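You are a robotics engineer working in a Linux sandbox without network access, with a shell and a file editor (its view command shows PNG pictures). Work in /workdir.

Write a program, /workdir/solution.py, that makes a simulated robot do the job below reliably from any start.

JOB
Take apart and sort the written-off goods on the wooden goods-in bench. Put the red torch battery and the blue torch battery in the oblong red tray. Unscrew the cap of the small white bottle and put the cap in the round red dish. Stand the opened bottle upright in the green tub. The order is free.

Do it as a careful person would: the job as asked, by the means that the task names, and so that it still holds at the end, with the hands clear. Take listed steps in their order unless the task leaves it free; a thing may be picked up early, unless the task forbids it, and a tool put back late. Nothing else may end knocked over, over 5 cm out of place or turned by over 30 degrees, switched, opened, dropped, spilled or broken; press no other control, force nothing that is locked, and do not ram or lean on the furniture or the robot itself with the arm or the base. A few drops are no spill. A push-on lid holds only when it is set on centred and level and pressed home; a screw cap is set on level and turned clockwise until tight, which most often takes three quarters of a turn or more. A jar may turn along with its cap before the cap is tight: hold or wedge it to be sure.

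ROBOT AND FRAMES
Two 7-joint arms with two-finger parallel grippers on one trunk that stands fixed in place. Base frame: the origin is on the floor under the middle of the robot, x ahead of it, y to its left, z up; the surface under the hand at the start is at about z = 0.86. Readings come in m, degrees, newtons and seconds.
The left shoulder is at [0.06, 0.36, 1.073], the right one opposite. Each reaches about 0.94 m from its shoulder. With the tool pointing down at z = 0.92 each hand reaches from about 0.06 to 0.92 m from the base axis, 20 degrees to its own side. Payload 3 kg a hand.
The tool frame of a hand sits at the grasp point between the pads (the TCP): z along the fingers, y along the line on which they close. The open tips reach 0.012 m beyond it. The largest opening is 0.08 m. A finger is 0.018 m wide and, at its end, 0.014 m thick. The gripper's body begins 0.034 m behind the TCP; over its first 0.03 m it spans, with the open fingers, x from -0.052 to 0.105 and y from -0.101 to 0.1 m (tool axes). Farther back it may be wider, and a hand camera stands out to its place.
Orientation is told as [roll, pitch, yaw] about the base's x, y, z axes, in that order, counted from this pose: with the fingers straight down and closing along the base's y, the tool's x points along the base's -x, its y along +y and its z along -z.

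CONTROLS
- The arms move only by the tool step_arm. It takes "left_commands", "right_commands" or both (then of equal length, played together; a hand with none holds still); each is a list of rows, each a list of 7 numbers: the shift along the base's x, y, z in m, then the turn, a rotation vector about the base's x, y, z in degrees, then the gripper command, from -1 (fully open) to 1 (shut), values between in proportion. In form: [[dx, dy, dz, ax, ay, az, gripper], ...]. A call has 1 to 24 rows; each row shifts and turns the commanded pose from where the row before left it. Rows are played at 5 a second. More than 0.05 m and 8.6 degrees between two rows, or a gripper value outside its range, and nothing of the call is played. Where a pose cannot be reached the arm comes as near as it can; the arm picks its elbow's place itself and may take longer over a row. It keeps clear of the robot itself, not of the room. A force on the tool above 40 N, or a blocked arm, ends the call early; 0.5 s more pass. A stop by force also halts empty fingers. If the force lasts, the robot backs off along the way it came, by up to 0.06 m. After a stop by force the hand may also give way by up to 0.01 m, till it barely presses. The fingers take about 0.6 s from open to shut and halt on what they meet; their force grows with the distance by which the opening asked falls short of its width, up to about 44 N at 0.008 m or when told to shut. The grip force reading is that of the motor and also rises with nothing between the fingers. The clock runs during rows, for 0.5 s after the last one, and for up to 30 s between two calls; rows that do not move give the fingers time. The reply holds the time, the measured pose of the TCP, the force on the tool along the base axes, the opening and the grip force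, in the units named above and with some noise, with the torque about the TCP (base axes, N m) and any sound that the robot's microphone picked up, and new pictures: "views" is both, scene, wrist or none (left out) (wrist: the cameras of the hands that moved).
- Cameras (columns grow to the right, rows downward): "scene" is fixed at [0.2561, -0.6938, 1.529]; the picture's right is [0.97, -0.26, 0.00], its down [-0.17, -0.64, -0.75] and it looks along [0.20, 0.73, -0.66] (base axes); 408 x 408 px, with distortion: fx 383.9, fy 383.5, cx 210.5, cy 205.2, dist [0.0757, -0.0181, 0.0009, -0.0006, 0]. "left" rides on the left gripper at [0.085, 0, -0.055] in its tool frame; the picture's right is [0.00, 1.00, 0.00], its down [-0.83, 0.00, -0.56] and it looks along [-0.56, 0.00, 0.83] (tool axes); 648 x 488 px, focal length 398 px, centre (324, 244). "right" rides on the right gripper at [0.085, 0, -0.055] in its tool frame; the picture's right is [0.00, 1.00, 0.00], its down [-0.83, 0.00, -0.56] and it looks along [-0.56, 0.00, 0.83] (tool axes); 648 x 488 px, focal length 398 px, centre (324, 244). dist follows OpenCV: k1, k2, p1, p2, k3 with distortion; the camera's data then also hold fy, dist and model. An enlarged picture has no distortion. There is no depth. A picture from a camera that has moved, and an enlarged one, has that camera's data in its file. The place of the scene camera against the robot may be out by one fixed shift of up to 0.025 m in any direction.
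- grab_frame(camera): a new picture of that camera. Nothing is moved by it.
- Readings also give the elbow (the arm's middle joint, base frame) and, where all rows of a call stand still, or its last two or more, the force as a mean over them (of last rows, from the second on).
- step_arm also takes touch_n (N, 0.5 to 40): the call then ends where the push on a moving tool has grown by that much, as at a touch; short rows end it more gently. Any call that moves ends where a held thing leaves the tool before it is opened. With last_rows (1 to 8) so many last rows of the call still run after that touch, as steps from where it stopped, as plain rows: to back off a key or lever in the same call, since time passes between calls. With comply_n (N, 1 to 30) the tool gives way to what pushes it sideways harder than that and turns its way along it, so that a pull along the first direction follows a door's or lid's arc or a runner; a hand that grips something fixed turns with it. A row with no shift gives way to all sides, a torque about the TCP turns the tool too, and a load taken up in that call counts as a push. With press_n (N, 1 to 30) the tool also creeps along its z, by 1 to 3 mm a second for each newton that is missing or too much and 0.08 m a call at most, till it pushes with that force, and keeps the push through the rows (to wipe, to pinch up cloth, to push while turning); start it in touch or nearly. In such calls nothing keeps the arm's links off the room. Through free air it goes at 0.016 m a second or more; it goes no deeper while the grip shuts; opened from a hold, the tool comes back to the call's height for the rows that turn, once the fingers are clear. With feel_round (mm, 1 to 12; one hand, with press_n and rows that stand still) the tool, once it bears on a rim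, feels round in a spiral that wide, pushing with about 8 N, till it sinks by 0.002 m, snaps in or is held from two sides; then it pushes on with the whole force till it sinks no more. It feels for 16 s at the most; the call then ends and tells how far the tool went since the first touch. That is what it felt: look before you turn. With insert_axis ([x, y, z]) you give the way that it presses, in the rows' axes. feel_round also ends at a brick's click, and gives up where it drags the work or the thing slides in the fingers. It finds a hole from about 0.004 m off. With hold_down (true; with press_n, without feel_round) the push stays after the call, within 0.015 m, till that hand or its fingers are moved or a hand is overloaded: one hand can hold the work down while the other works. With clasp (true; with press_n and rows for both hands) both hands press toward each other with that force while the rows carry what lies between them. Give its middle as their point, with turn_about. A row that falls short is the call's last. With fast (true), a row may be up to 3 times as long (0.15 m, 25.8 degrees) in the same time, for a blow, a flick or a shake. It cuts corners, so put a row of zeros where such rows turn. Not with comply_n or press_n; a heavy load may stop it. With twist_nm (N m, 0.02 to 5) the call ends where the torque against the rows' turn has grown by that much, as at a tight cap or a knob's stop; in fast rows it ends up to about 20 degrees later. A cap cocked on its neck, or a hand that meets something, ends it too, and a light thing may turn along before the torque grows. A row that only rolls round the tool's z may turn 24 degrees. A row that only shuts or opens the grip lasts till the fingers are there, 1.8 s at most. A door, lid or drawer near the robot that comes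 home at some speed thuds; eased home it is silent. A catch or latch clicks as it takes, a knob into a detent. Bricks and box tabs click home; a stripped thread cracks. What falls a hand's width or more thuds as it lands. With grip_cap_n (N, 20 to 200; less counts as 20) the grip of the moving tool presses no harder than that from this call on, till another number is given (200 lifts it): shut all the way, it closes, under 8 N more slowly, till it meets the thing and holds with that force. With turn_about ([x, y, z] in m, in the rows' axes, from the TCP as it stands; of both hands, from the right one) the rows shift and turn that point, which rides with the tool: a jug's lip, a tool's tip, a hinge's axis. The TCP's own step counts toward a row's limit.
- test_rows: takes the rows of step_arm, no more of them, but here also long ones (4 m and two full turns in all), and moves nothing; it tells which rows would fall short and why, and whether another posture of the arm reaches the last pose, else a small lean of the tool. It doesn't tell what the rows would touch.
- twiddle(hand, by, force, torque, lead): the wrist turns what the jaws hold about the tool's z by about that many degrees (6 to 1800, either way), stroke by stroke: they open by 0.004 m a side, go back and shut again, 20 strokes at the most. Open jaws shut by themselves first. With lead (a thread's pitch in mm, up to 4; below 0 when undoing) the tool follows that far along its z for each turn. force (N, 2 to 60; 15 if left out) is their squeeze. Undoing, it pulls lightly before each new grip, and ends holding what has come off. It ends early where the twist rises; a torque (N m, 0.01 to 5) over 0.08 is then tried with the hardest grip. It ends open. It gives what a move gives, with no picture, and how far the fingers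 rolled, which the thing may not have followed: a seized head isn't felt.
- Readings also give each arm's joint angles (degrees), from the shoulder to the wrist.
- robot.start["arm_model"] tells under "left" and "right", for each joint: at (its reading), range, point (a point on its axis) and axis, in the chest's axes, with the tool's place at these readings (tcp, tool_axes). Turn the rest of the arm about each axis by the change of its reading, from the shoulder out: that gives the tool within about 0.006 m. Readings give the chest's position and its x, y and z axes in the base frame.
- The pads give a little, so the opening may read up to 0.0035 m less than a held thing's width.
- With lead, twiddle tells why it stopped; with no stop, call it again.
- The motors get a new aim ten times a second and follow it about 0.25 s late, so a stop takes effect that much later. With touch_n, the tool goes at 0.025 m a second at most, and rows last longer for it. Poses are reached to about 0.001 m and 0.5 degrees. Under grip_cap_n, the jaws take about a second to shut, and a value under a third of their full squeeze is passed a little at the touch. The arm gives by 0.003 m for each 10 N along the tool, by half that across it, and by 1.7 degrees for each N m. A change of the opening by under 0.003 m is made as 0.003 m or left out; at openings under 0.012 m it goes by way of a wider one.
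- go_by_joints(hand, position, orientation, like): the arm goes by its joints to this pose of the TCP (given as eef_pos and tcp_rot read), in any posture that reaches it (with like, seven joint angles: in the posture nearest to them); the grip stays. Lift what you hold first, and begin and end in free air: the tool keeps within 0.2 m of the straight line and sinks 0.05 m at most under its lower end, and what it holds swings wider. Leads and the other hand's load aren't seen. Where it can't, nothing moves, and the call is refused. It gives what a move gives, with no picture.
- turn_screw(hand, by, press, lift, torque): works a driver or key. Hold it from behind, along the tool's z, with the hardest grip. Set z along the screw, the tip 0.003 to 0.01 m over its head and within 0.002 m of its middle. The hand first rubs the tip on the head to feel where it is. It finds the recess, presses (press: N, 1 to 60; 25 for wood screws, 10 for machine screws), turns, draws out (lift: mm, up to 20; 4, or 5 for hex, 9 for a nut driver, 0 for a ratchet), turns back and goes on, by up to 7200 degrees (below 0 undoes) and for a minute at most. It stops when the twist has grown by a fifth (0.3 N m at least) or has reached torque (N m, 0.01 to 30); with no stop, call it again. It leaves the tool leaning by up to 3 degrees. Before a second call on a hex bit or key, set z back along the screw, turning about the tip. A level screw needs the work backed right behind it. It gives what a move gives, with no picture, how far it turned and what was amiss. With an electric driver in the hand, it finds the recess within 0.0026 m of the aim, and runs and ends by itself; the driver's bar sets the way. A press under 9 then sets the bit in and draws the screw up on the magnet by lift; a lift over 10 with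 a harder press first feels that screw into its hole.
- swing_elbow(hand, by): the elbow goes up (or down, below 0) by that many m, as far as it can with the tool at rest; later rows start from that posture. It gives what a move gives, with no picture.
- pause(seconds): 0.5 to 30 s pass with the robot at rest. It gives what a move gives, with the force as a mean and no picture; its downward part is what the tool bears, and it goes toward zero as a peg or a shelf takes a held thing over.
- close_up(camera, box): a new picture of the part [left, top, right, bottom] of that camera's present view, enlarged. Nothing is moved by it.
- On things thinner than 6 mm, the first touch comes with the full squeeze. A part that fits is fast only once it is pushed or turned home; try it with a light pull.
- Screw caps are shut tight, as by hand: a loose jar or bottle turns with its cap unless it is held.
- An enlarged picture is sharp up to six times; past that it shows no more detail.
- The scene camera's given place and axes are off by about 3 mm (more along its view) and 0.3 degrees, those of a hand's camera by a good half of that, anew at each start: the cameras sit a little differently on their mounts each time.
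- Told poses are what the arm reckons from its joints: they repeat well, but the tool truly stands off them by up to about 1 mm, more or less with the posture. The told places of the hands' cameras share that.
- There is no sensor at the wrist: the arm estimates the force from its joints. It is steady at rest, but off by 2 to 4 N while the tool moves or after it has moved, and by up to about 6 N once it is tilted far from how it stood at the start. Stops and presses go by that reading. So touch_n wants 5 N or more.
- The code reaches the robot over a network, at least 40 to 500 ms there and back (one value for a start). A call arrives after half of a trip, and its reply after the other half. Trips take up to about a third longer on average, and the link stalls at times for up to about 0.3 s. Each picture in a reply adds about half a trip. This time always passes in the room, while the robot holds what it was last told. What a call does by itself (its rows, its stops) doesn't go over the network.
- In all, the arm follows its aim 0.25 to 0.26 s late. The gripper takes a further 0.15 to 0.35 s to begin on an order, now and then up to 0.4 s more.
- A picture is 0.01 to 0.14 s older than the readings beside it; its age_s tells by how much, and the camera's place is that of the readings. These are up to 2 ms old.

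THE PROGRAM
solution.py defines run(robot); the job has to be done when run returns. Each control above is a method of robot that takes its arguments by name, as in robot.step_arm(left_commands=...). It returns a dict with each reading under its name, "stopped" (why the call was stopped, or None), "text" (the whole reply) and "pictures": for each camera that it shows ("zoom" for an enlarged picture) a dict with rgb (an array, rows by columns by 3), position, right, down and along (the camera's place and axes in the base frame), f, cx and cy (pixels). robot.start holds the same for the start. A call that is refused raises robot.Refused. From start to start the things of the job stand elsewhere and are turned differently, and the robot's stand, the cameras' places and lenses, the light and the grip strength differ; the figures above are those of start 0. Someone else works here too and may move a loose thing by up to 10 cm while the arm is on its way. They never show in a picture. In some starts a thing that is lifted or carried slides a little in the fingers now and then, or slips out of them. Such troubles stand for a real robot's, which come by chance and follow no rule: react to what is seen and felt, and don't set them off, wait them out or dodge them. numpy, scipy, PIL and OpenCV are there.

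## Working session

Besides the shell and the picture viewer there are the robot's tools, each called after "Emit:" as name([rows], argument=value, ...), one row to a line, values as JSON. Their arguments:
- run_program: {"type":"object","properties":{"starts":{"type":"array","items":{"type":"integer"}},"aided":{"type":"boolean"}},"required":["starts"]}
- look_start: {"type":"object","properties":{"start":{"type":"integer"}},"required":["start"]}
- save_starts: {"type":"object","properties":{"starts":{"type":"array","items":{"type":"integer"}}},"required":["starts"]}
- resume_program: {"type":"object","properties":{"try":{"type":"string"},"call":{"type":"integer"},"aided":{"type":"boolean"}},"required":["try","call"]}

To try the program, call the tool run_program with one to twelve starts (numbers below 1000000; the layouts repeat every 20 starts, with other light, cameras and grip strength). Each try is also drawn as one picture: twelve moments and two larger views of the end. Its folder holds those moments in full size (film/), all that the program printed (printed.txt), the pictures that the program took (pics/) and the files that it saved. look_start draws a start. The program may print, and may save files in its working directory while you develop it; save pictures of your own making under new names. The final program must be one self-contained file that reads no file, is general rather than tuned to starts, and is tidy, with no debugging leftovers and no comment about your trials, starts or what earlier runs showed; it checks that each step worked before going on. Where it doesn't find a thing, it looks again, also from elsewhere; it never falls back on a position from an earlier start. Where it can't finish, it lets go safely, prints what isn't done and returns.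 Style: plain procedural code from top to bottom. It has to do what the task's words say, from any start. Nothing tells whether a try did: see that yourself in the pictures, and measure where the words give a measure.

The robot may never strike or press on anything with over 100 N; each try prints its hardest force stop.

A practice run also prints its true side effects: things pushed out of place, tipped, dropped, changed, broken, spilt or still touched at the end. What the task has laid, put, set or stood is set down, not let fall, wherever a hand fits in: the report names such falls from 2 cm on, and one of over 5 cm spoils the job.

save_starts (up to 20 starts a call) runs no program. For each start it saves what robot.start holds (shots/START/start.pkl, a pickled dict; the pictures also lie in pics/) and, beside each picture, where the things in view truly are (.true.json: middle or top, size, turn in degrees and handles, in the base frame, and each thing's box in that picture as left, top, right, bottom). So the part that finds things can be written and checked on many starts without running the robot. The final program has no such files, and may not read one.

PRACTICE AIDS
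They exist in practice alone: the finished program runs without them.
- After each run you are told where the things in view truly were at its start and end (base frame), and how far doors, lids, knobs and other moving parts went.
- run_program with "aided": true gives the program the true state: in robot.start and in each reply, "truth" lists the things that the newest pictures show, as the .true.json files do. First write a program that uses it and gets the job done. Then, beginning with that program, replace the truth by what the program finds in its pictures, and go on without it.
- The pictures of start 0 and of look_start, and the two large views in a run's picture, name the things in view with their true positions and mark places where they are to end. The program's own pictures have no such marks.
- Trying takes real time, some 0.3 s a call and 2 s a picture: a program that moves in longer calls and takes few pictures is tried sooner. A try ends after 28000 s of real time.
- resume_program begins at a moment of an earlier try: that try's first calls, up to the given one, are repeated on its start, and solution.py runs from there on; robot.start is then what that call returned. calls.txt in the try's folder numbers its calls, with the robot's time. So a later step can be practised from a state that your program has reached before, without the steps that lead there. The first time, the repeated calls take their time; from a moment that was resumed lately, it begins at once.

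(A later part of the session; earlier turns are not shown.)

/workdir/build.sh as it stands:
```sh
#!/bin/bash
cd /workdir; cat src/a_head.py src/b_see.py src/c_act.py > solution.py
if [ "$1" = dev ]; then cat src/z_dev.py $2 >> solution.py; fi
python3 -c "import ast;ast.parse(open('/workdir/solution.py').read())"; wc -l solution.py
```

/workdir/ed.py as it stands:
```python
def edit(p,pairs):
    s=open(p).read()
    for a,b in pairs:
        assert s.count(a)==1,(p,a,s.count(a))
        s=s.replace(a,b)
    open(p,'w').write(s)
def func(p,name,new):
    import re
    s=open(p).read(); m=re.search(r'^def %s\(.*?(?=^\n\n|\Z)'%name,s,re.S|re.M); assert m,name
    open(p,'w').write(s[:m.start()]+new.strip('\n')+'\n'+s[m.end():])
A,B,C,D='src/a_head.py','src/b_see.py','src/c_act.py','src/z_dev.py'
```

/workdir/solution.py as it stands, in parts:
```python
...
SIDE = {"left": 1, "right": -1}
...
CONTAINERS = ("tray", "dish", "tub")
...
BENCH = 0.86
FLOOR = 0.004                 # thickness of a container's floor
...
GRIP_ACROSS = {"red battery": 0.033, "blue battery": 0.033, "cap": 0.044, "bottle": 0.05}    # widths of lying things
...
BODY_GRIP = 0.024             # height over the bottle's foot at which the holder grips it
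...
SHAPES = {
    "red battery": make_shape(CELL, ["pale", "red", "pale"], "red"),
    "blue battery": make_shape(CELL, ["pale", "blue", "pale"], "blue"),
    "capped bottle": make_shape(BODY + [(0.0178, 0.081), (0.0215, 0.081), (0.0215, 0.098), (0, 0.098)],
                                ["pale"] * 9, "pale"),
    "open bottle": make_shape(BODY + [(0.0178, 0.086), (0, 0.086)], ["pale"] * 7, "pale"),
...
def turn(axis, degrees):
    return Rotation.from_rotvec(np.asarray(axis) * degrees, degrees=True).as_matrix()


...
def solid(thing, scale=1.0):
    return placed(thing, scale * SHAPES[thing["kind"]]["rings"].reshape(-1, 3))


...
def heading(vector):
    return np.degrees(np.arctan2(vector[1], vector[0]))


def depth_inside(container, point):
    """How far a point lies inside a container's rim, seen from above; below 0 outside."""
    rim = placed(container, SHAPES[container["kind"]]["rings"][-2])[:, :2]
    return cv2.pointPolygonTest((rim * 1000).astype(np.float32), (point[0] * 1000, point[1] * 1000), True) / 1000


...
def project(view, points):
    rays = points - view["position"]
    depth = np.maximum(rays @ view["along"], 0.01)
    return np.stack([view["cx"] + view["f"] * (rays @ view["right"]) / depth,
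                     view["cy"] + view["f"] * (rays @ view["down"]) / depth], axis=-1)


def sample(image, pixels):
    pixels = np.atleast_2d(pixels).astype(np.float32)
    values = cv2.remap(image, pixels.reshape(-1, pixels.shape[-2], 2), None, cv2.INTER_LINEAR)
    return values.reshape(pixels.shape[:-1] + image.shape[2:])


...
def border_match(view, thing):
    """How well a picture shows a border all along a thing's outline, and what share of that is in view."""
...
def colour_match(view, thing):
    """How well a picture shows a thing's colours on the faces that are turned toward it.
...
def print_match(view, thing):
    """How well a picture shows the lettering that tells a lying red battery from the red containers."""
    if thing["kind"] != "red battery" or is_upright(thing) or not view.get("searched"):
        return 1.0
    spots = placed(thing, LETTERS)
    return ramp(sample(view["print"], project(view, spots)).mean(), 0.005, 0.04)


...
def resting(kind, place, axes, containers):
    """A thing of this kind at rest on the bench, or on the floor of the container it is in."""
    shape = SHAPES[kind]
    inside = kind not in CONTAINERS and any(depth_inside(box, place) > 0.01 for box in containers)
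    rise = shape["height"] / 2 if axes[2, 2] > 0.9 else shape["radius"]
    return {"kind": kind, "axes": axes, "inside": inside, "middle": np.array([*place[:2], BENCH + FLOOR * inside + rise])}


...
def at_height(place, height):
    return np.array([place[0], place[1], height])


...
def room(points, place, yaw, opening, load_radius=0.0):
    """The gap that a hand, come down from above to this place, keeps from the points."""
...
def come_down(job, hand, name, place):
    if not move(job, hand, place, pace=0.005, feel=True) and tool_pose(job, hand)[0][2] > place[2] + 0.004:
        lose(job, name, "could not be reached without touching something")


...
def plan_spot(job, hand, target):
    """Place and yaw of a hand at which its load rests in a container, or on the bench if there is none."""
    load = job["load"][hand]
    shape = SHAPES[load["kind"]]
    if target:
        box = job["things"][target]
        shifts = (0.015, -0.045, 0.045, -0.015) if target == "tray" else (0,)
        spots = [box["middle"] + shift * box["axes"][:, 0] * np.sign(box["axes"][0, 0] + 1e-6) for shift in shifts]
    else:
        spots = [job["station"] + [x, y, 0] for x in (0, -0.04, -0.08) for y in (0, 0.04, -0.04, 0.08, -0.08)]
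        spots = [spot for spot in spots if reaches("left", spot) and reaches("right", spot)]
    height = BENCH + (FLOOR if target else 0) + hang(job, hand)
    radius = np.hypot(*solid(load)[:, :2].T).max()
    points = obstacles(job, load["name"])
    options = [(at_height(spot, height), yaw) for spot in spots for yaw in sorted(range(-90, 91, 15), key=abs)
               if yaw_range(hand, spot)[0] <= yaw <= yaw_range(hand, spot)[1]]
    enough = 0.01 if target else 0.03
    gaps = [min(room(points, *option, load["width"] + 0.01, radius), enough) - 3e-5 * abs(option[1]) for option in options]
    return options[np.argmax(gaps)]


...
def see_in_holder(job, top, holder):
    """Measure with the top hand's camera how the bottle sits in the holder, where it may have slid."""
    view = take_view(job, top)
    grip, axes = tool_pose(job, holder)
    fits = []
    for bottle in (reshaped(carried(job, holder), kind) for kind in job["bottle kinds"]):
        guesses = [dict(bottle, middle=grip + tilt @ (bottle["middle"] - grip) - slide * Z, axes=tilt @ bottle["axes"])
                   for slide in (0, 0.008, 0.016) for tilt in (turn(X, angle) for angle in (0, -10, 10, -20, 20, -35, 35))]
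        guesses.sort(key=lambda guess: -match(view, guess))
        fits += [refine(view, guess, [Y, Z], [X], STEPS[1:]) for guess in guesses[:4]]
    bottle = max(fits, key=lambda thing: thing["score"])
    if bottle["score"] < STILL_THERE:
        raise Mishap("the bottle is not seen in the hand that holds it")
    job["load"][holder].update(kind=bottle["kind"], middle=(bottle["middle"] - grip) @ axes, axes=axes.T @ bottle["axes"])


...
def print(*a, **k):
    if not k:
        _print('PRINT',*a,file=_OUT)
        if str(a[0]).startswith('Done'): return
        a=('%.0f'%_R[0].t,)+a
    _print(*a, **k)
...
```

View /workdir/v/m.png

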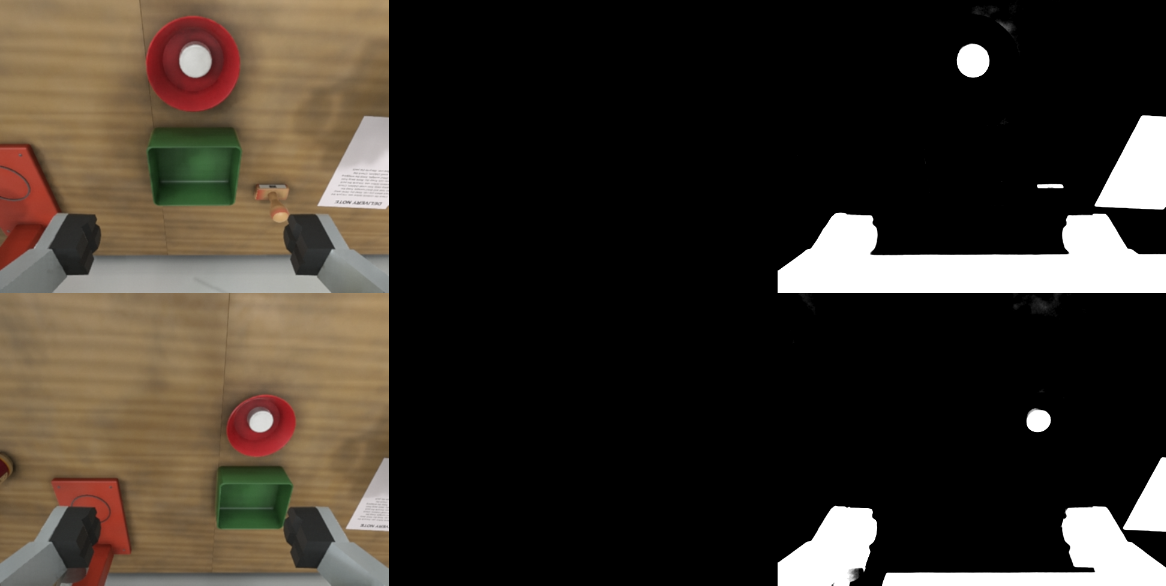

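```bash
cd /workdir && ./build.sh && python3 - <<'E'
import ast,re
src=open('solution.py').read(); t=ast.parse(src)
names=[n.id for n in ast.walk(t) if isinstance(n,ast.Name) and isinstance(n.ctx,ast.Load)]
for n in t.body:
    if isinstance(n,ast.FunctionDef):
        if n.name not in names and n.name!='run': print('unused func',n.name)
        st={x.id for x in ast.walk(n) if isinstance(x,ast.Name) and isinstance(x.ctx,ast.Store)}|{a.arg for a in n.args.args}
        ld={x.id for x in ast.walk(n) if isinstance(x,ast.Name) and isinstance(x.ctx,ast.Load)}
        if st-ld-{'_'}: print('unused in',n.name,st-ld)
    if isinstance(n,ast.Assign):
        for x in ast.walk(n.targets[0]):
            if isinstance(x,ast.Name) and x.id not in names: print('unused const',x.id)
for i,l in enumerate(src.split('\n'),1):
    if len(l)>120: print(i,len(l),l)
print(re.findall(r'\n{4,}',src))
E
```

```text
1121 solution.py
unused in plan_spot {'shape'}
156 122     rgb = sample(picture["rgb"], project(picture, np.mgrid[0.3:0.7:0.01, -0.5:0.5:0.01, BENCH:BENCH:1j].reshape(3, -1).T))
217 121     """For each of the rays from the origin, where it leaves the points' convex hull, and the outward direction there."""
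342 122     return {"kind": kind, "axes": axes, "inside": inside, "middle": np.array([*place[:2], BENCH + FLOOR * inside + rise])}
355 122     guesses = [resting(thing["kind"], thing["middle"] + [x, y, 0], thing["axes"], containers) for x in span for y in span]
362 125     return thing["kind"] not in CONTAINERS and any(-0.003 < depth_inside(box, thing["middle"]) < 0.017 for box in containers)
382 130         guesses.sort(key=lambda guess: -np.prod(border_match(view, guess)) * colour_match(view, guess) * print_match(view, guess))
639 128         rounds.insert(0, [(hand, [np.clip(x - 0.1, 0.3, 0.55), SIDE[hand] * np.clip(SIDE[hand] * y + 0.12, 0, 0.45), 1.21], 5)])
718 122         return [(middle + (BODY_GRIP + shift - height / 2) * axis, heading(axis) + yaw, GRIP_ACROSS[name], abs(shift) / 3)
751 126                          "middle": (thing["middle"] - position) @ axes * [1, 0, 1], "axes": squaring @ axes.T @ thing["axes"]}
787 122     come_down(job, hand, name, at_height(grip["place"], max(solid(job["things"][name])[:, 2].max() + 0.03, BENCH + 0.08)))
818 123     gaps = [min(room(points, *option, load["width"] + 0.01, radius), enough) - 3e-5 * abs(option[1]) for option in options]
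914 121     """The holder lets go of the bottle and draws back. If a pad catches on the bottle, the top hand twists that free."""
944 123                    for slide in (0, 0.008, 0.016) for tilt in (turn(X, angle) for angle in (0, -10, 10, -20, 20, -35, 35))]
950 122     job["load"][holder].update(kind=bottle["kind"], middle=(bottle["middle"] - grip) @ axes, axes=axes.T @ bottle["axes"])
[]
```

```bash
cd /workdir && python3 - <<'E'
from ed import *
edit(B,[
('''    rgb = sample(picture["rgb"], project(picture, np.mgrid[0.3:0.7:0.01, -0.5:0.5:0.01, BENCH:BENCH:1j].reshape(3, -1).T))
''','''    points = np.mgrid[0.3:0.7:0.01, -0.5:0.5:0.01, BENCH:BENCH:1j].reshape(3, -1).T
    rgb = sample(picture["rgb"], project(picture, points))
'''),
('''"""For each of the rays from the origin, where it leaves the points' convex hull, and the outward direction there."""''',
 '''"""Where each ray from the origin leaves the points' convex hull, and the outward direction there."""'''),
('''    return {"kind": kind, "axes": axes, "inside": inside, "middle": np.array([*place[:2], BENCH + FLOOR * inside + rise])}
''','''    middle = np.array([*place[:2], BENCH + FLOOR * inside + rise])
    return {"kind": kind, "axes": axes, "inside": inside, "middle": middle}
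'''),
('''    guesses = [resting(thing["kind"], thing["middle"] + [x, y, 0], thing["axes"], containers) for x in span for y in span]
''','''    guesses = [resting(thing["kind"], thing["middle"] + [x, y, 0], thing["axes"], containers)
               for x in span for y in span]
'''),
('''    return thing["kind"] not in CONTAINERS and any(-0.003 < depth_inside(box, thing["middle"]) < 0.017 for box in containers)
''','''    depths = (depth_inside(box, thing["middle"]) for box in containers)
    return thing["kind"] not in CONTAINERS and any(-0.003 < depth < 0.017 for depth in depths)
'''),
('''        guesses.sort(key=lambda guess: -np.prod(border_match(view, guess)) * colour_match(view, guess) * print_match(view, guess))
''','''        guesses.sort(key=lambda guess: (
            -np.prod(border_match(view, guess)) * colour_match(view, guess) * print_match(view, guess)))
'''),
])
edit(C,[
('''    shape = SHAPES[load["kind"]]
    if target:''','''    if target:'''),
('''        rounds.insert(0, [(hand, [np.clip(x - 0.1, 0.3, 0.55), SIDE[hand] * np.clip(SIDE[hand] * y + 0.12, 0, 0.45), 1.21], 5)])
''','''        place = [np.clip(x - 0.1, 0.3, 0.55), SIDE[hand] * np.clip(SIDE[hand] * y + 0.12, 0, 0.45), 1.21]
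        rounds.insert(0, [(hand, place, 5)])
'''),
('''        return [(middle + (BODY_GRIP + shift - height / 2) * axis, heading(axis) + yaw, GRIP_ACROSS[name], abs(shift) / 3)
''','''        body = middle + (BODY_GRIP - height / 2) * axis
        return [(body + shift * axis, heading(axis) + yaw, GRIP_ACROSS[name], abs(shift) / 3)
'''),
('''                         "middle": (thing["middle"] - position) @ axes * [1, 0, 1], "axes": squaring @ axes.T @ thing["axes"]}
''','''                         "middle": (thing["middle"] - position) @ axes * [1, 0, 1],
                         "axes": squaring @ axes.T @ thing["axes"]}
'''),
('''    come_down(job, hand, name, at_height(grip["place"], max(solid(job["things"][name])[:, 2].max() + 0.03, BENCH + 0.08)))
''','''    over = max(solid(job["things"][name])[:, 2].max() + 0.03, BENCH + 0.08)
    come_down(job, hand, name, at_height(grip["place"], over))
'''),
('''    gaps = [min(room(points, *option, load["width"] + 0.01, radius), enough) - 3e-5 * abs(option[1]) for option in options]
''','''    gaps = [min(room(points, place, yaw, load["width"] + 0.01, radius), enough) - 3e-5 * abs(yaw)
            for place, yaw in options]
'''),
('''"""The holder lets go of the bottle and draws back. If a pad catches on the bottle, the top hand twists that free."""''',
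 '''"""The holder lets go of the bottle and draws back. If a pad catches on it, the top hand twists it free."""'''),
('''    fits = []
    for bottle in (reshaped''','''    tilts = [turn(X, angle) for angle in (0, -10, 10, -20, 20, -35, 35)]
    fits = []
    for bottle in (reshaped'''),
('''for slide in (0, 0.008, 0.016) for tilt in (turn(X, angle) for angle in (0, -10, 10, -20, 20, -35, 35))]''','''for slide in (0, 0.008, 0.016) for tilt in tilts]'''),
('''    job["load"][holder].update(kind=bottle["kind"], middle=(bottle["middle"] - grip) @ axes, axes=axes.T @ bottle["axes"])
''','''    job["load"][holder].update(kind=bottle["kind"], middle=(bottle["middle"] - grip) @ axes,
                               axes=axes.T @ bottle["axes"])
'''),
])
E
./build.sh; awk 'length>120' solution.py | wc -l; cp solution.py clean_v4.py; diff clean_v3.py clean_v4.py | grep -c '^>'
```

```text
1132 solution.py
0
49
```

Emit:
run_program(starts=[2010,2031,2052,2073,2094,2115,2136,2157,2178,2199])

```text
start 2010: the program ran to its end; ended at 302 s after 164 calls; force stops 0; side effects: none; picture: runs/033_start2010/film.png
truly, at the start (base frame, m): torch battery middle [0.37, 0.15, 0.89], turned 180.0 degrees; faulty goods tray top [0.43, 0.35, 0.864], turned 180.0 degrees; torch battery middle [0.49, 0.16, 0.89], turned 180.0 degrees; pill bottle middle [0.47, 0.0, 0.908], turned 180.0 degrees; ball dish top [0.45, -0.2, 0.864], turned 180.0 degrees; food waste tub top [0.62, -0.2, 0.863], turned 180.0 degrees; food waste tub middle [0.62, -0.2, 0.89], turned 180.0 degrees; lid middle [0.47, 0.0, 0.95], turned 180.0 degrees; faulty goods tray middle [0.43, 0.35, 0.882], turned 180.0 degrees; rubber stamp middle [0.7, -0.05, 0.899], turned -90.0 degrees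; ball dish middle [0.45, -0.2, 0.878], turned 180.0 degrees; empty carton middle [0.7, 0.52, 0.95], turned -87.0 degrees; can press ram middle [0.669, -0.55, 1.091], slid to 0.0 (shut 0.0, open 0.105); delivery note middle [0.65, 0.14, 0.86], turned -94.0 degrees; can press lever middle [0.765, -0.574, 1.202], turned to 0.0 degrees (shut 0.0, open 135.0)
truly, at the end (base frame, m): torch battery middle [0.385, 0.348, 0.894], turned -180.0 degrees; faulty goods tray top [0.43, 0.35, 0.864], turned 180.0 degrees; torch battery middle [0.446, 0.349, 0.894], turned 179.0 degrees; pill bottle middle [0.62, -0.201, 0.912], turned 180.0 degrees; ball dish top [0.45, -0.2, 0.864], turned 180.0 degrees; food waste tub top [0.62, -0.2, 0.863], turned 180.0 degrees; faulty goods tray middle [0.43, 0.35, 0.882], turned 180.0 degrees; can press ram middle [0.669, -0.55, 1.091], slid to 0.0 (shut 0.0, open 0.105); lid middle [0.45, -0.2, 0.873], turned -16.0 degrees
truly, parts that move: can press ram slides from 0 (shut) to 105 (open) mm: 0 at the start, 0 to 0 on the way, 0 at the end; can press lever turns from 0 (shut) to 135 (open) degrees: 0 at the start, 0 to 0 on the way, 0 at the end
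Done: the bottle into the tub.
Done: the cap into the dish.
Done: the blue battery into the tray.
Done: the red battery into the tray.

start 2031: the program ran to its end; ended at 292 s after 164 calls; force stops 0; side effects: none; picture: runs/033_start2031/film.png
truly, at the start (base frame, m): torch battery middle [0.37, 0.05, 0.89], turned 180.0 degrees; faulty goods tray top [0.43, 0.25, 0.864], turned -180.0 degrees; torch battery middle [0.49, 0.06, 0.89], turned 180.0 degrees; pill bottle middle [0.47, -0.1, 0.908], turned -180.0 degrees; ball dish top [0.45, -0.3, 0.864], turned 180.0 degrees; food waste tub top [0.62, -0.3, 0.863], turned -180.0 degrees; food waste tub middle [0.62, -0.3, 0.89], turned -180.0 degrees; delivery note middle [0.65, 0.04, 0.86], turned -94.0 degrees; lid middle [0.47, -0.1, 0.95], turned 180.0 degrees; ball dish middle [0.45, -0.3, 0.878], turned 180.0 degrees; rubber stamp middle [0.7, -0.15, 0.899], turned -90.0 degrees; empty carton middle [0.7, 0.42, 0.95], turned -87.0 degrees; faulty goods tray middle [0.43, 0.25, 0.882], turned -180.0 degrees; can press ram middle [0.669, -0.65, 1.091], slid to 0.0 (shut 0.0, open 0.105); can press lever middle [0.765, -0.673, 1.202], turned to 0.0 degrees (shut 0.0, open 135.0)
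truly, at the end (base frame, m): torch battery middle [0.386, 0.251, 0.894], turned 180.0 degrees; faulty goods tray top [0.43, 0.25, 0.864], turned -180.0 degrees; torch battery middle [0.449, 0.251, 0.894], turned 179.0 degrees; pill bottle middle [0.617, -0.299, 0.912], turned -179.0 degrees; ball dish top [0.45, -0.3, 0.864], turned 180.0 degrees; food waste tub top [0.62, -0.3, 0.863], turned 180.0 degrees; lid middle [0.448, -0.3, 0.873], turned -1.0 degrees; ball dish middle [0.45, -0.3, 0.878], turned 180.0 degrees; faulty goods tray middle [0.43, 0.25, 0.882], turned -180.0 degrees; can press ram middle [0.669, -0.65, 1.091], slid to 0.0 (shut 0.0, open 0.105)
truly, parts that move: can press ram slides from 0 (shut) to 105 (open) mm: 0 at the start, 0 to 0 on the way, 0 at the end; can press lever turns from 0 (shut) to 135 (open) degrees: 0 at the start, 0 to 0 on the way, 0 at the end
Done: the bottle into the tub.
Done: the cap into the dish.
Done: the blue battery into the tray.
Done: the red battery into the tray.

start 2052: the program ran to its end; ended at 337 s after 184 calls; force stops 0; side effects: none; picture: runs/033_start2052/film.png
truly, at the start (base frame, m): torch battery middle [0.47, 0.2, 0.89], turned 180.0 degrees; faulty goods tray top [0.53, 0.4, 0.864], turned 180.0 degrees; torch battery middle [0.59, 0.21, 0.89], turned 180.0 degrees; pill bottle middle [0.57, 0.05, 0.908], turned 180.0 degrees; ball dish top [0.55, -0.15, 0.864], turned 180.0 degrees; food waste tub top [0.72, -0.15, 0.863], turned 180.0 degrees; lid middle [0.57, 0.05, 0.95], turned 180.0 degrees; ball dish middle [0.55, -0.15, 0.878], turned 180.0 degrees; faulty goods tray middle [0.53, 0.4, 0.882], turned 180.0 degrees; food waste tub middle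 [0.72, -0.15, 0.89], turned 180.0 degrees; empty carton middle [0.8, 0.57, 0.95], turned -87.0 degrees; rubber stamp middle [0.8, 0.0, 0.899], turned -90.0 degrees; delivery note middle [0.75, 0.19, 0.86], turned -94.0 degrees
truly, at the end (base frame, m): torch battery middle [0.487, 0.399, 0.894], turned -180.0 degrees; faulty goods tray top [0.53, 0.4, 0.864], turned 180.0 degrees; torch battery middle [0.541, 0.399, 0.894], turned -97.0 degrees; pill bottle middle [0.731, -0.152, 0.912], turned -176.0 degrees; ball dish top [0.55, -0.152, 0.864], turned -180.0 degrees; faulty goods tray middle [0.53, 0.4, 0.882], turned 180.0 degrees
truly, parts that move: can press ram slides from 0 (shut) to 105 (open) mm: 0 at the start, 0 to 0 on the way, 0 at the end; can press lever turns from 0 (shut) to 135 (open) degrees: 0 at the start, 0 to 0 on the way, 0 at the end
Mishap: the blue battery is not where it was expected.
Done: the bottle into the tub.
Done: the cap into the dish.
Done: the blue battery into the tray.
Done: the red battery into the tray.

start 2073: the program ran to its end; ended at 353 s after 176 calls; force stops 0; side effects: none; picture: runs/033_start2073/film.png
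truly, at the start (base frame, m): torch battery middle [0.37, 0.1, 0.89], turned 180.0 degrees; faulty goods tray top [0.43, 0.3, 0.864], turned 180.0 degrees; torch battery middle [0.49, 0.11, 0.89], turned 180.0 degrees; pill bottle middle [0.47, -0.05, 0.908], turned 180.0 degrees; ball dish top [0.45, -0.25, 0.864], turned 180.0 degrees; food waste tub top [0.62, -0.25, 0.863], turned 180.0 degrees; food waste tub middle [0.62, -0.25, 0.89], turned 180.0 degrees; rubber stamp middle [0.7, -0.1, 0.899], turned -90.0 degrees; lid middle [0.47, -0.05, 0.95], turned 180.0 degrees; ball dish middle [0.45, -0.25, 0.878], turned 180.0 degrees; faulty goods tray middle [0.43, 0.3, 0.882], turned 180.0 degrees; delivery note middle [0.65, 0.09, 0.86], turned -94.0 degrees; empty carton middle [0.7, 0.47, 0.95], turned -87.0 degrees
truly, at the end (base frame, m): torch battery middle [0.386, 0.301, 0.894], turned -179.0 degrees; faulty goods tray top [0.43, 0.3, 0.864], turned 180.0 degrees; torch battery middle [0.448, 0.302, 0.894], turned -175.0 degrees; pill bottle middle [0.62, -0.253, 0.912], turned -179.0 degrees; ball dish top [0.45, -0.25, 0.864], turned 180.0 degrees; food waste tub top [0.62, -0.25, 0.863], turned 180.0 degrees; faulty goods tray middle [0.43, 0.3, 0.882], turned 180.0 degrees; can press ram middle [0.669, -0.6, 1.091], slid to 0.0 (shut 0.0, open 0.105); lid middle [0.45, -0.251, 0.873], turned 0.0 degrees; ball dish middle [0.45, -0.25, 0.878], turned 180.0 degrees
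truly, parts that move: can press ram slides from 0 (shut) to 105 (open) mm: 0 at the start, 0 to 0 on the way, 0 at the end
Mishap: the blue battery is not where it was expected.
Done: the bottle into the tub.
Done: the cap into the dish.
Done: the blue battery into the tray.
Done: the red battery into the tray.

start 2094: the program ran to its end; ended at 324 s after 184 calls; force stops 0; side effects: none; picture: runs/033_start2094/film.png
truly, at the start (base frame, m): torch battery middle [0.47, 0.15, 0.89], turned 180.0 degrees; faulty goods tray top [0.53, 0.35, 0.864], turned 180.0 degrees; torch battery middle [0.59, 0.16, 0.89], turned 180.0 degrees; pill bottle middle [0.57, 0.0, 0.908], turned 180.0 degrees; ball dish top [0.55, -0.2, 0.864], turned 180.0 degrees; food waste tub top [0.72, -0.2, 0.863], turned 180.0 degrees; faulty goods tray middle [0.53, 0.35, 0.882], turned 180.0 degrees; lid middle [0.57, 0.0, 0.95], turned 180.0 degrees; delivery note middle [0.75, 0.14, 0.86], turned -94.0 degrees; ball dish middle [0.55, -0.2, 0.878], turned 180.0 degrees; food waste tub middle [0.72, -0.2, 0.89], turned 180.0 degrees; empty carton middle [0.8, 0.52, 0.95], turned -87.0 degrees; rubber stamp middle [0.8, -0.05, 0.899], turned -90.0 degrees; can press ram middle [0.769, -0.55, 1.091], slid to 0.0 (shut 0.0, open 0.105)
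truly, at the end (base frame, m): torch battery middle [0.484, 0.351, 0.894], turned -180.0 degrees; faulty goods tray top [0.53, 0.35, 0.864], turned 180.0 degrees; torch battery middle [0.545, 0.347, 0.894], turned 180.0 degrees; pill bottle middle [0.718, -0.201, 0.912], turned 177.0 degrees; ball dish top [0.55, -0.2, 0.864], turned 180.0 degrees; food waste tub top [0.72, -0.2, 0.863], turned 180.0 degrees; faulty goods tray middle [0.53, 0.35, 0.882], turned 180.0 degrees
truly, parts that move: can press ram slides from 0 (shut) to 105 (open) mm: 0 at the start, 0 to 0 on the way, 0 at the end
Mishap: the blue battery slipped out of the left hand.
Done: the bottle into the tub.
Done: the cap into the dish.
Done: the blue battery into the tray.
Done: the red battery into the tray.

start 2115: the program ran to its end; ended at 393 s after 184 calls; force stops 0; side effects: none; picture: runs/033_start2115/film.png
truly, at the start (base frame, m): torch battery middle [0.37, 0.05, 0.89], turned 180.0 degrees; faulty goods tray top [0.43, 0.25, 0.864], turned 180.0 degrees; torch battery middle [0.49, 0.06, 0.89], turned 180.0 degrees; pill bottle middle [0.47, -0.1, 0.908], turned 180.0 degrees; ball dish top [0.45, -0.3, 0.864], turned 180.0 degrees; food waste tub top [0.62, -0.3, 0.863], turned 180.0 degrees; lid middle [0.47, -0.1, 0.95], turned 180.0 degrees; ball dish middle [0.45, -0.3, 0.878], turned 180.0 degrees; delivery note middle [0.65, 0.04, 0.86], turned -94.0 degrees; food waste tub middle [0.62, -0.3, 0.89], turned 180.0 degrees; faulty goods tray middle [0.43, 0.25, 0.882], turned 180.0 degrees; rubber stamp middle [0.7, -0.15, 0.899], turned -90.0 degrees; empty carton middle [0.7, 0.42, 0.95], turned -87.0 degrees
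truly, at the end (base frame, m): torch battery middle [0.385, 0.249, 0.894], turned -180.0 degrees; faulty goods tray top [0.43, 0.25, 0.864], turned 180.0 degrees; torch battery middle [0.446, 0.248, 0.894], turned 180.0 degrees; pill bottle middle [0.617, -0.3, 0.912], turned -173.0 degrees; ball dish top [0.45, -0.3, 0.864], turned 180.0 degrees; food waste tub top [0.62, -0.3, 0.863], turned 180.0 degrees; lid middle [0.447, -0.301, 0.873], turned -1.0 degrees; ball dish middle [0.45, -0.3, 0.878], turned 180.0 degrees; faulty goods tray middle [0.43, 0.25, 0.882], turned 180.0 degrees
Mishap: the red battery slipped out of the left hand.
Done: the bottle into the tub.
Done: the cap into the dish.
Done: the blue battery into the tray.
Done: the red battery into the tray.

start 2136: the program ran to its end; ended at 330 s after 164 calls; force stops 0; side effects: none; picture: runs/033_start2136/film.png
truly, at the start (base frame, m): torch battery middle [0.37, 0.1, 0.89], turned 180.0 degrees; faulty goods tray top [0.43, 0.3, 0.864], turned -180.0 degrees; torch battery middle [0.49, 0.11, 0.89], turned 180.0 degrees; pill bottle middle [0.47, -0.05, 0.908], turned -180.0 degrees; ball dish top [0.45, -0.25, 0.864], turned 180.0 degrees; food waste tub top [0.62, -0.25, 0.863], turned -180.0 degrees; faulty goods tray middle [0.43, 0.3, 0.882], turned -180.0 degrees; food waste tub middle [0.62, -0.25, 0.89], turned -180.0 degrees; ball dish middle [0.45, -0.25, 0.878], turned 180.0 degrees; lid middle [0.47, -0.05, 0.95], turned 180.0 degrees; delivery note middle [0.65, 0.09, 0.86], turned -94.0 degrees; rubber stamp middle [0.7, -0.1, 0.899], turned -90.0 degrees; empty carton middle [0.7, 0.47, 0.95], turned -87.0 degrees
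truly, at the end (base frame, m): torch battery middle [0.386, 0.3, 0.894], turned -180.0 degrees; faulty goods tray top [0.43, 0.3, 0.864], turned 180.0 degrees; torch battery middle [0.446, 0.3, 0.894], turned -180.0 degrees; pill bottle middle [0.621, -0.25, 0.912], turned -180.0 degrees; ball dish top [0.45, -0.25, 0.864], turned -180.0 degrees; food waste tub top [0.62, -0.25, 0.863], turned 180.0 degrees; faulty goods tray middle [0.43, 0.3, 0.882], turned 180.0 degrees; can press ram middle [0.669, -0.6, 1.091], slid to 0.0 (shut 0.0, open 0.105); lid middle [0.451, -0.25, 0.873], turned 1.0 degrees; ball dish middle [0.45, -0.25, 0.878], turned -180.0 degrees
truly, parts that move: can press ram slides from 0 (shut) to 105 (open) mm: 0 at the start, 0 to 0 on the way, 0 at the end
Done: the bottle into the tub.
Done: the cap into the dish.
Done: the blue battery into the tray.
Done: the red battery into the tray.

start 2157: the program ran to its end; ended at 339 s after 176 calls; force stops 0; side effects: none; picture: runs/033_start2157/film.png
truly, at the start (base frame, m): torch battery middle [0.37, 0.15, 0.89], turned 180.0 degrees; faulty goods tray top [0.43, 0.35, 0.864], turned 180.0 degrees; torch battery middle [0.49, 0.16, 0.89], turned 180.0 degrees; pill bottle middle [0.47, 0.0, 0.908], turned 180.0 degrees; ball dish top [0.45, -0.2, 0.864], turned 180.0 degrees; food waste tub top [0.62, -0.2, 0.863], turned 180.0 degrees; food waste tub middle [0.62, -0.2, 0.89], turned 180.0 degrees; faulty goods tray middle [0.43, 0.35, 0.882], turned 180.0 degrees; lid middle [0.47, 0.0, 0.95], turned 180.0 degrees; ball dish middle [0.45, -0.2, 0.878], turned 180.0 degrees; delivery note middle [0.65, 0.14, 0.86], turned -94.0 degrees; rubber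 stamp middle [0.7, -0.05, 0.899], turned -90.0 degrees; can press ram middle [0.669, -0.55, 1.091], slid to 0.0 (shut 0.0, open 0.105); empty carton middle [0.7, 0.52, 0.95], turned -87.0 degrees
truly, at the end (base frame, m): torch battery middle [0.386, 0.351, 0.894], turned 174.0 degrees; faulty goods tray top [0.43, 0.35, 0.864], turned 180.0 degrees; torch battery middle [0.446, 0.349, 0.894], turned -180.0 degrees; pill bottle middle [0.617, -0.201, 0.912], turned -176.0 degrees; ball dish top [0.45, -0.2, 0.864], turned 180.0 degrees; food waste tub top [0.62, -0.2, 0.863], turned 180.0 degrees; can press ram middle [0.669, -0.55, 1.091], slid to 0.0 (shut 0.0, open 0.105); faulty goods tray middle [0.43, 0.35, 0.882], turned 180.0 degrees; lid middle [0.447, -0.201, 0.873], turned -17.0 degrees
truly, parts that move: can press ram slides from 0 (shut) to 105 (open) mm: 0 at the start, 0 to 0 on the way, 0 at the end
Mishap: the red battery is not where it was expected.
Done: the bottle into the tub.
Done: the cap into the dish.
Done: the blue battery into the tray.
Done: the red battery into the tray.

start 2178: the program ran to its end; ended at 309 s after 164 calls; force stops 0; side effects: none; picture: runs/033_start2178/film.png
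truly, at the start (base frame, m): torch battery middle [0.47, 0.15, 0.89], turned 180.0 degrees; faulty goods tray top [0.53, 0.35, 0.864], turned 180.0 degrees; torch battery middle [0.59, 0.16, 0.89], turned 180.0 degrees; pill bottle middle [0.57, 0.0, 0.908], turned 180.0 degrees; ball dish top [0.55, -0.2, 0.864], turned 180.0 degrees; food waste tub top [0.72, -0.2, 0.863], turned 180.0 degrees; faulty goods tray middle [0.53, 0.35, 0.882], turned 180.0 degrees; lid middle [0.57, 0.0, 0.95], turned 180.0 degrees; ball dish middle [0.55, -0.2, 0.878], turned 180.0 degrees; food waste tub middle [0.72, -0.2, 0.89], turned 180.0 degrees; delivery note middle [0.75, 0.14, 0.86], turned -94.0 degrees; rubber stamp middle [0.8, -0.05, 0.899], turned -90.0 degrees; empty carton middle [0.8, 0.52, 0.95], turned -87.0 degrees
truly, at the end (base frame, m): torch battery middle [0.488, 0.349, 0.894], turned -180.0 degrees; faulty goods tray top [0.53, 0.35, 0.864], turned 180.0 degrees; torch battery middle [0.549, 0.348, 0.894], turned 180.0 degrees; pill bottle middle [0.704, -0.201, 0.912], turned 180.0 degrees; ball dish top [0.55, -0.2, 0.864], turned 180.0 degrees; faulty goods tray middle [0.53, 0.35, 0.882], turned 180.0 degrees
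Done: the bottle into the tub.
Done: the cap into the dish.
Done: the blue battery into the tray.
Done: the red battery into the tray.

start 2199: the program ran to its end; ended at 350 s after 163 calls; force stops 0; side effects: none; picture: runs/033_start2199/film.png
truly, at the start (base frame, m): torch battery middle [0.47, 0.1, 0.89], turned 180.0 degrees; faulty goods tray top [0.53, 0.3, 0.864], turned 180.0 degrees; torch battery middle [0.59, 0.11, 0.89], turned 180.0 degrees; pill bottle middle [0.57, -0.05, 0.908], turned 180.0 degrees; ball dish top [0.55, -0.25, 0.864], turned 180.0 degrees; food waste tub top [0.72, -0.25, 0.863], turned 180.0 degrees; lid middle [0.57, -0.05, 0.95], turned 180.0 degrees; ball dish middle [0.55, -0.25, 0.878], turned 180.0 degrees; food waste tub middle [0.72, -0.25, 0.89], turned 180.0 degrees; faulty goods tray middle [0.53, 0.3, 0.882], turned 180.0 degrees; rubber stamp middle [0.8, -0.1, 0.899], turned -90.0 degrees; delivery note middle [0.75, 0.09, 0.86], turned -94.0 degrees; can press ram middle [0.769, -0.6, 1.091], slid to 0.0 (shut 0.0, open 0.105); empty carton middle [0.8, 0.47, 0.95], turned -87.0 degrees
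truly, at the end (base frame, m): torch battery middle [0.486, 0.301, 0.894], turned 180.0 degrees; faulty goods tray top [0.53, 0.3, 0.864], turned 180.0 degrees; torch battery middle [0.548, 0.301, 0.894], turned 180.0 degrees; pill bottle middle [0.72, -0.252, 0.912], turned -174.0 degrees; ball dish top [0.55, -0.251, 0.864], turned -180.0 degrees; faulty goods tray middle [0.53, 0.3, 0.882], turned 180.0 degrees
truly, parts that move: can press ram slides from 0 (shut) to 105 (open) mm: 0 at the start, 0 to 0 on the way, 0 at the end; can press lever turns from 0 (shut) to 135 (open) degrees: 0 at the start, 0 to 0 on the way, 0 at the end
Done: the bottle into the tub.
Done: the cap into the dish.
Done: the blue battery into the tray.
Done: the red battery into the tray.
```

```bash
cd /workdir && cmp solution.py clean_v4.py && python3 - <<'E'
import cv2,numpy as np,glob
rows=[]
for d in sorted(glob.glob('runs/033_start*')):
    im=cv2.imread(d+'/film.png')[600:]
    im=np.hstack([im[:,120:520],im[:,694:1225]])
    cv2.putText(im,d[-4:],(5,30),0,1,(255,255,255),2); rows.append(cv2.resize(im,None,fx=0.85,fy=0.85))
cv2.imwrite('v/m.png',np.vstack([np.hstack(rows[i:i+2]) for i in (0,2,4)]))
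cv2.imwrite('v/m2.png',np.vstack([np.hstack(rows[i:i+2]) for i in (6,8)]))
E
```

```text
(no output)
```

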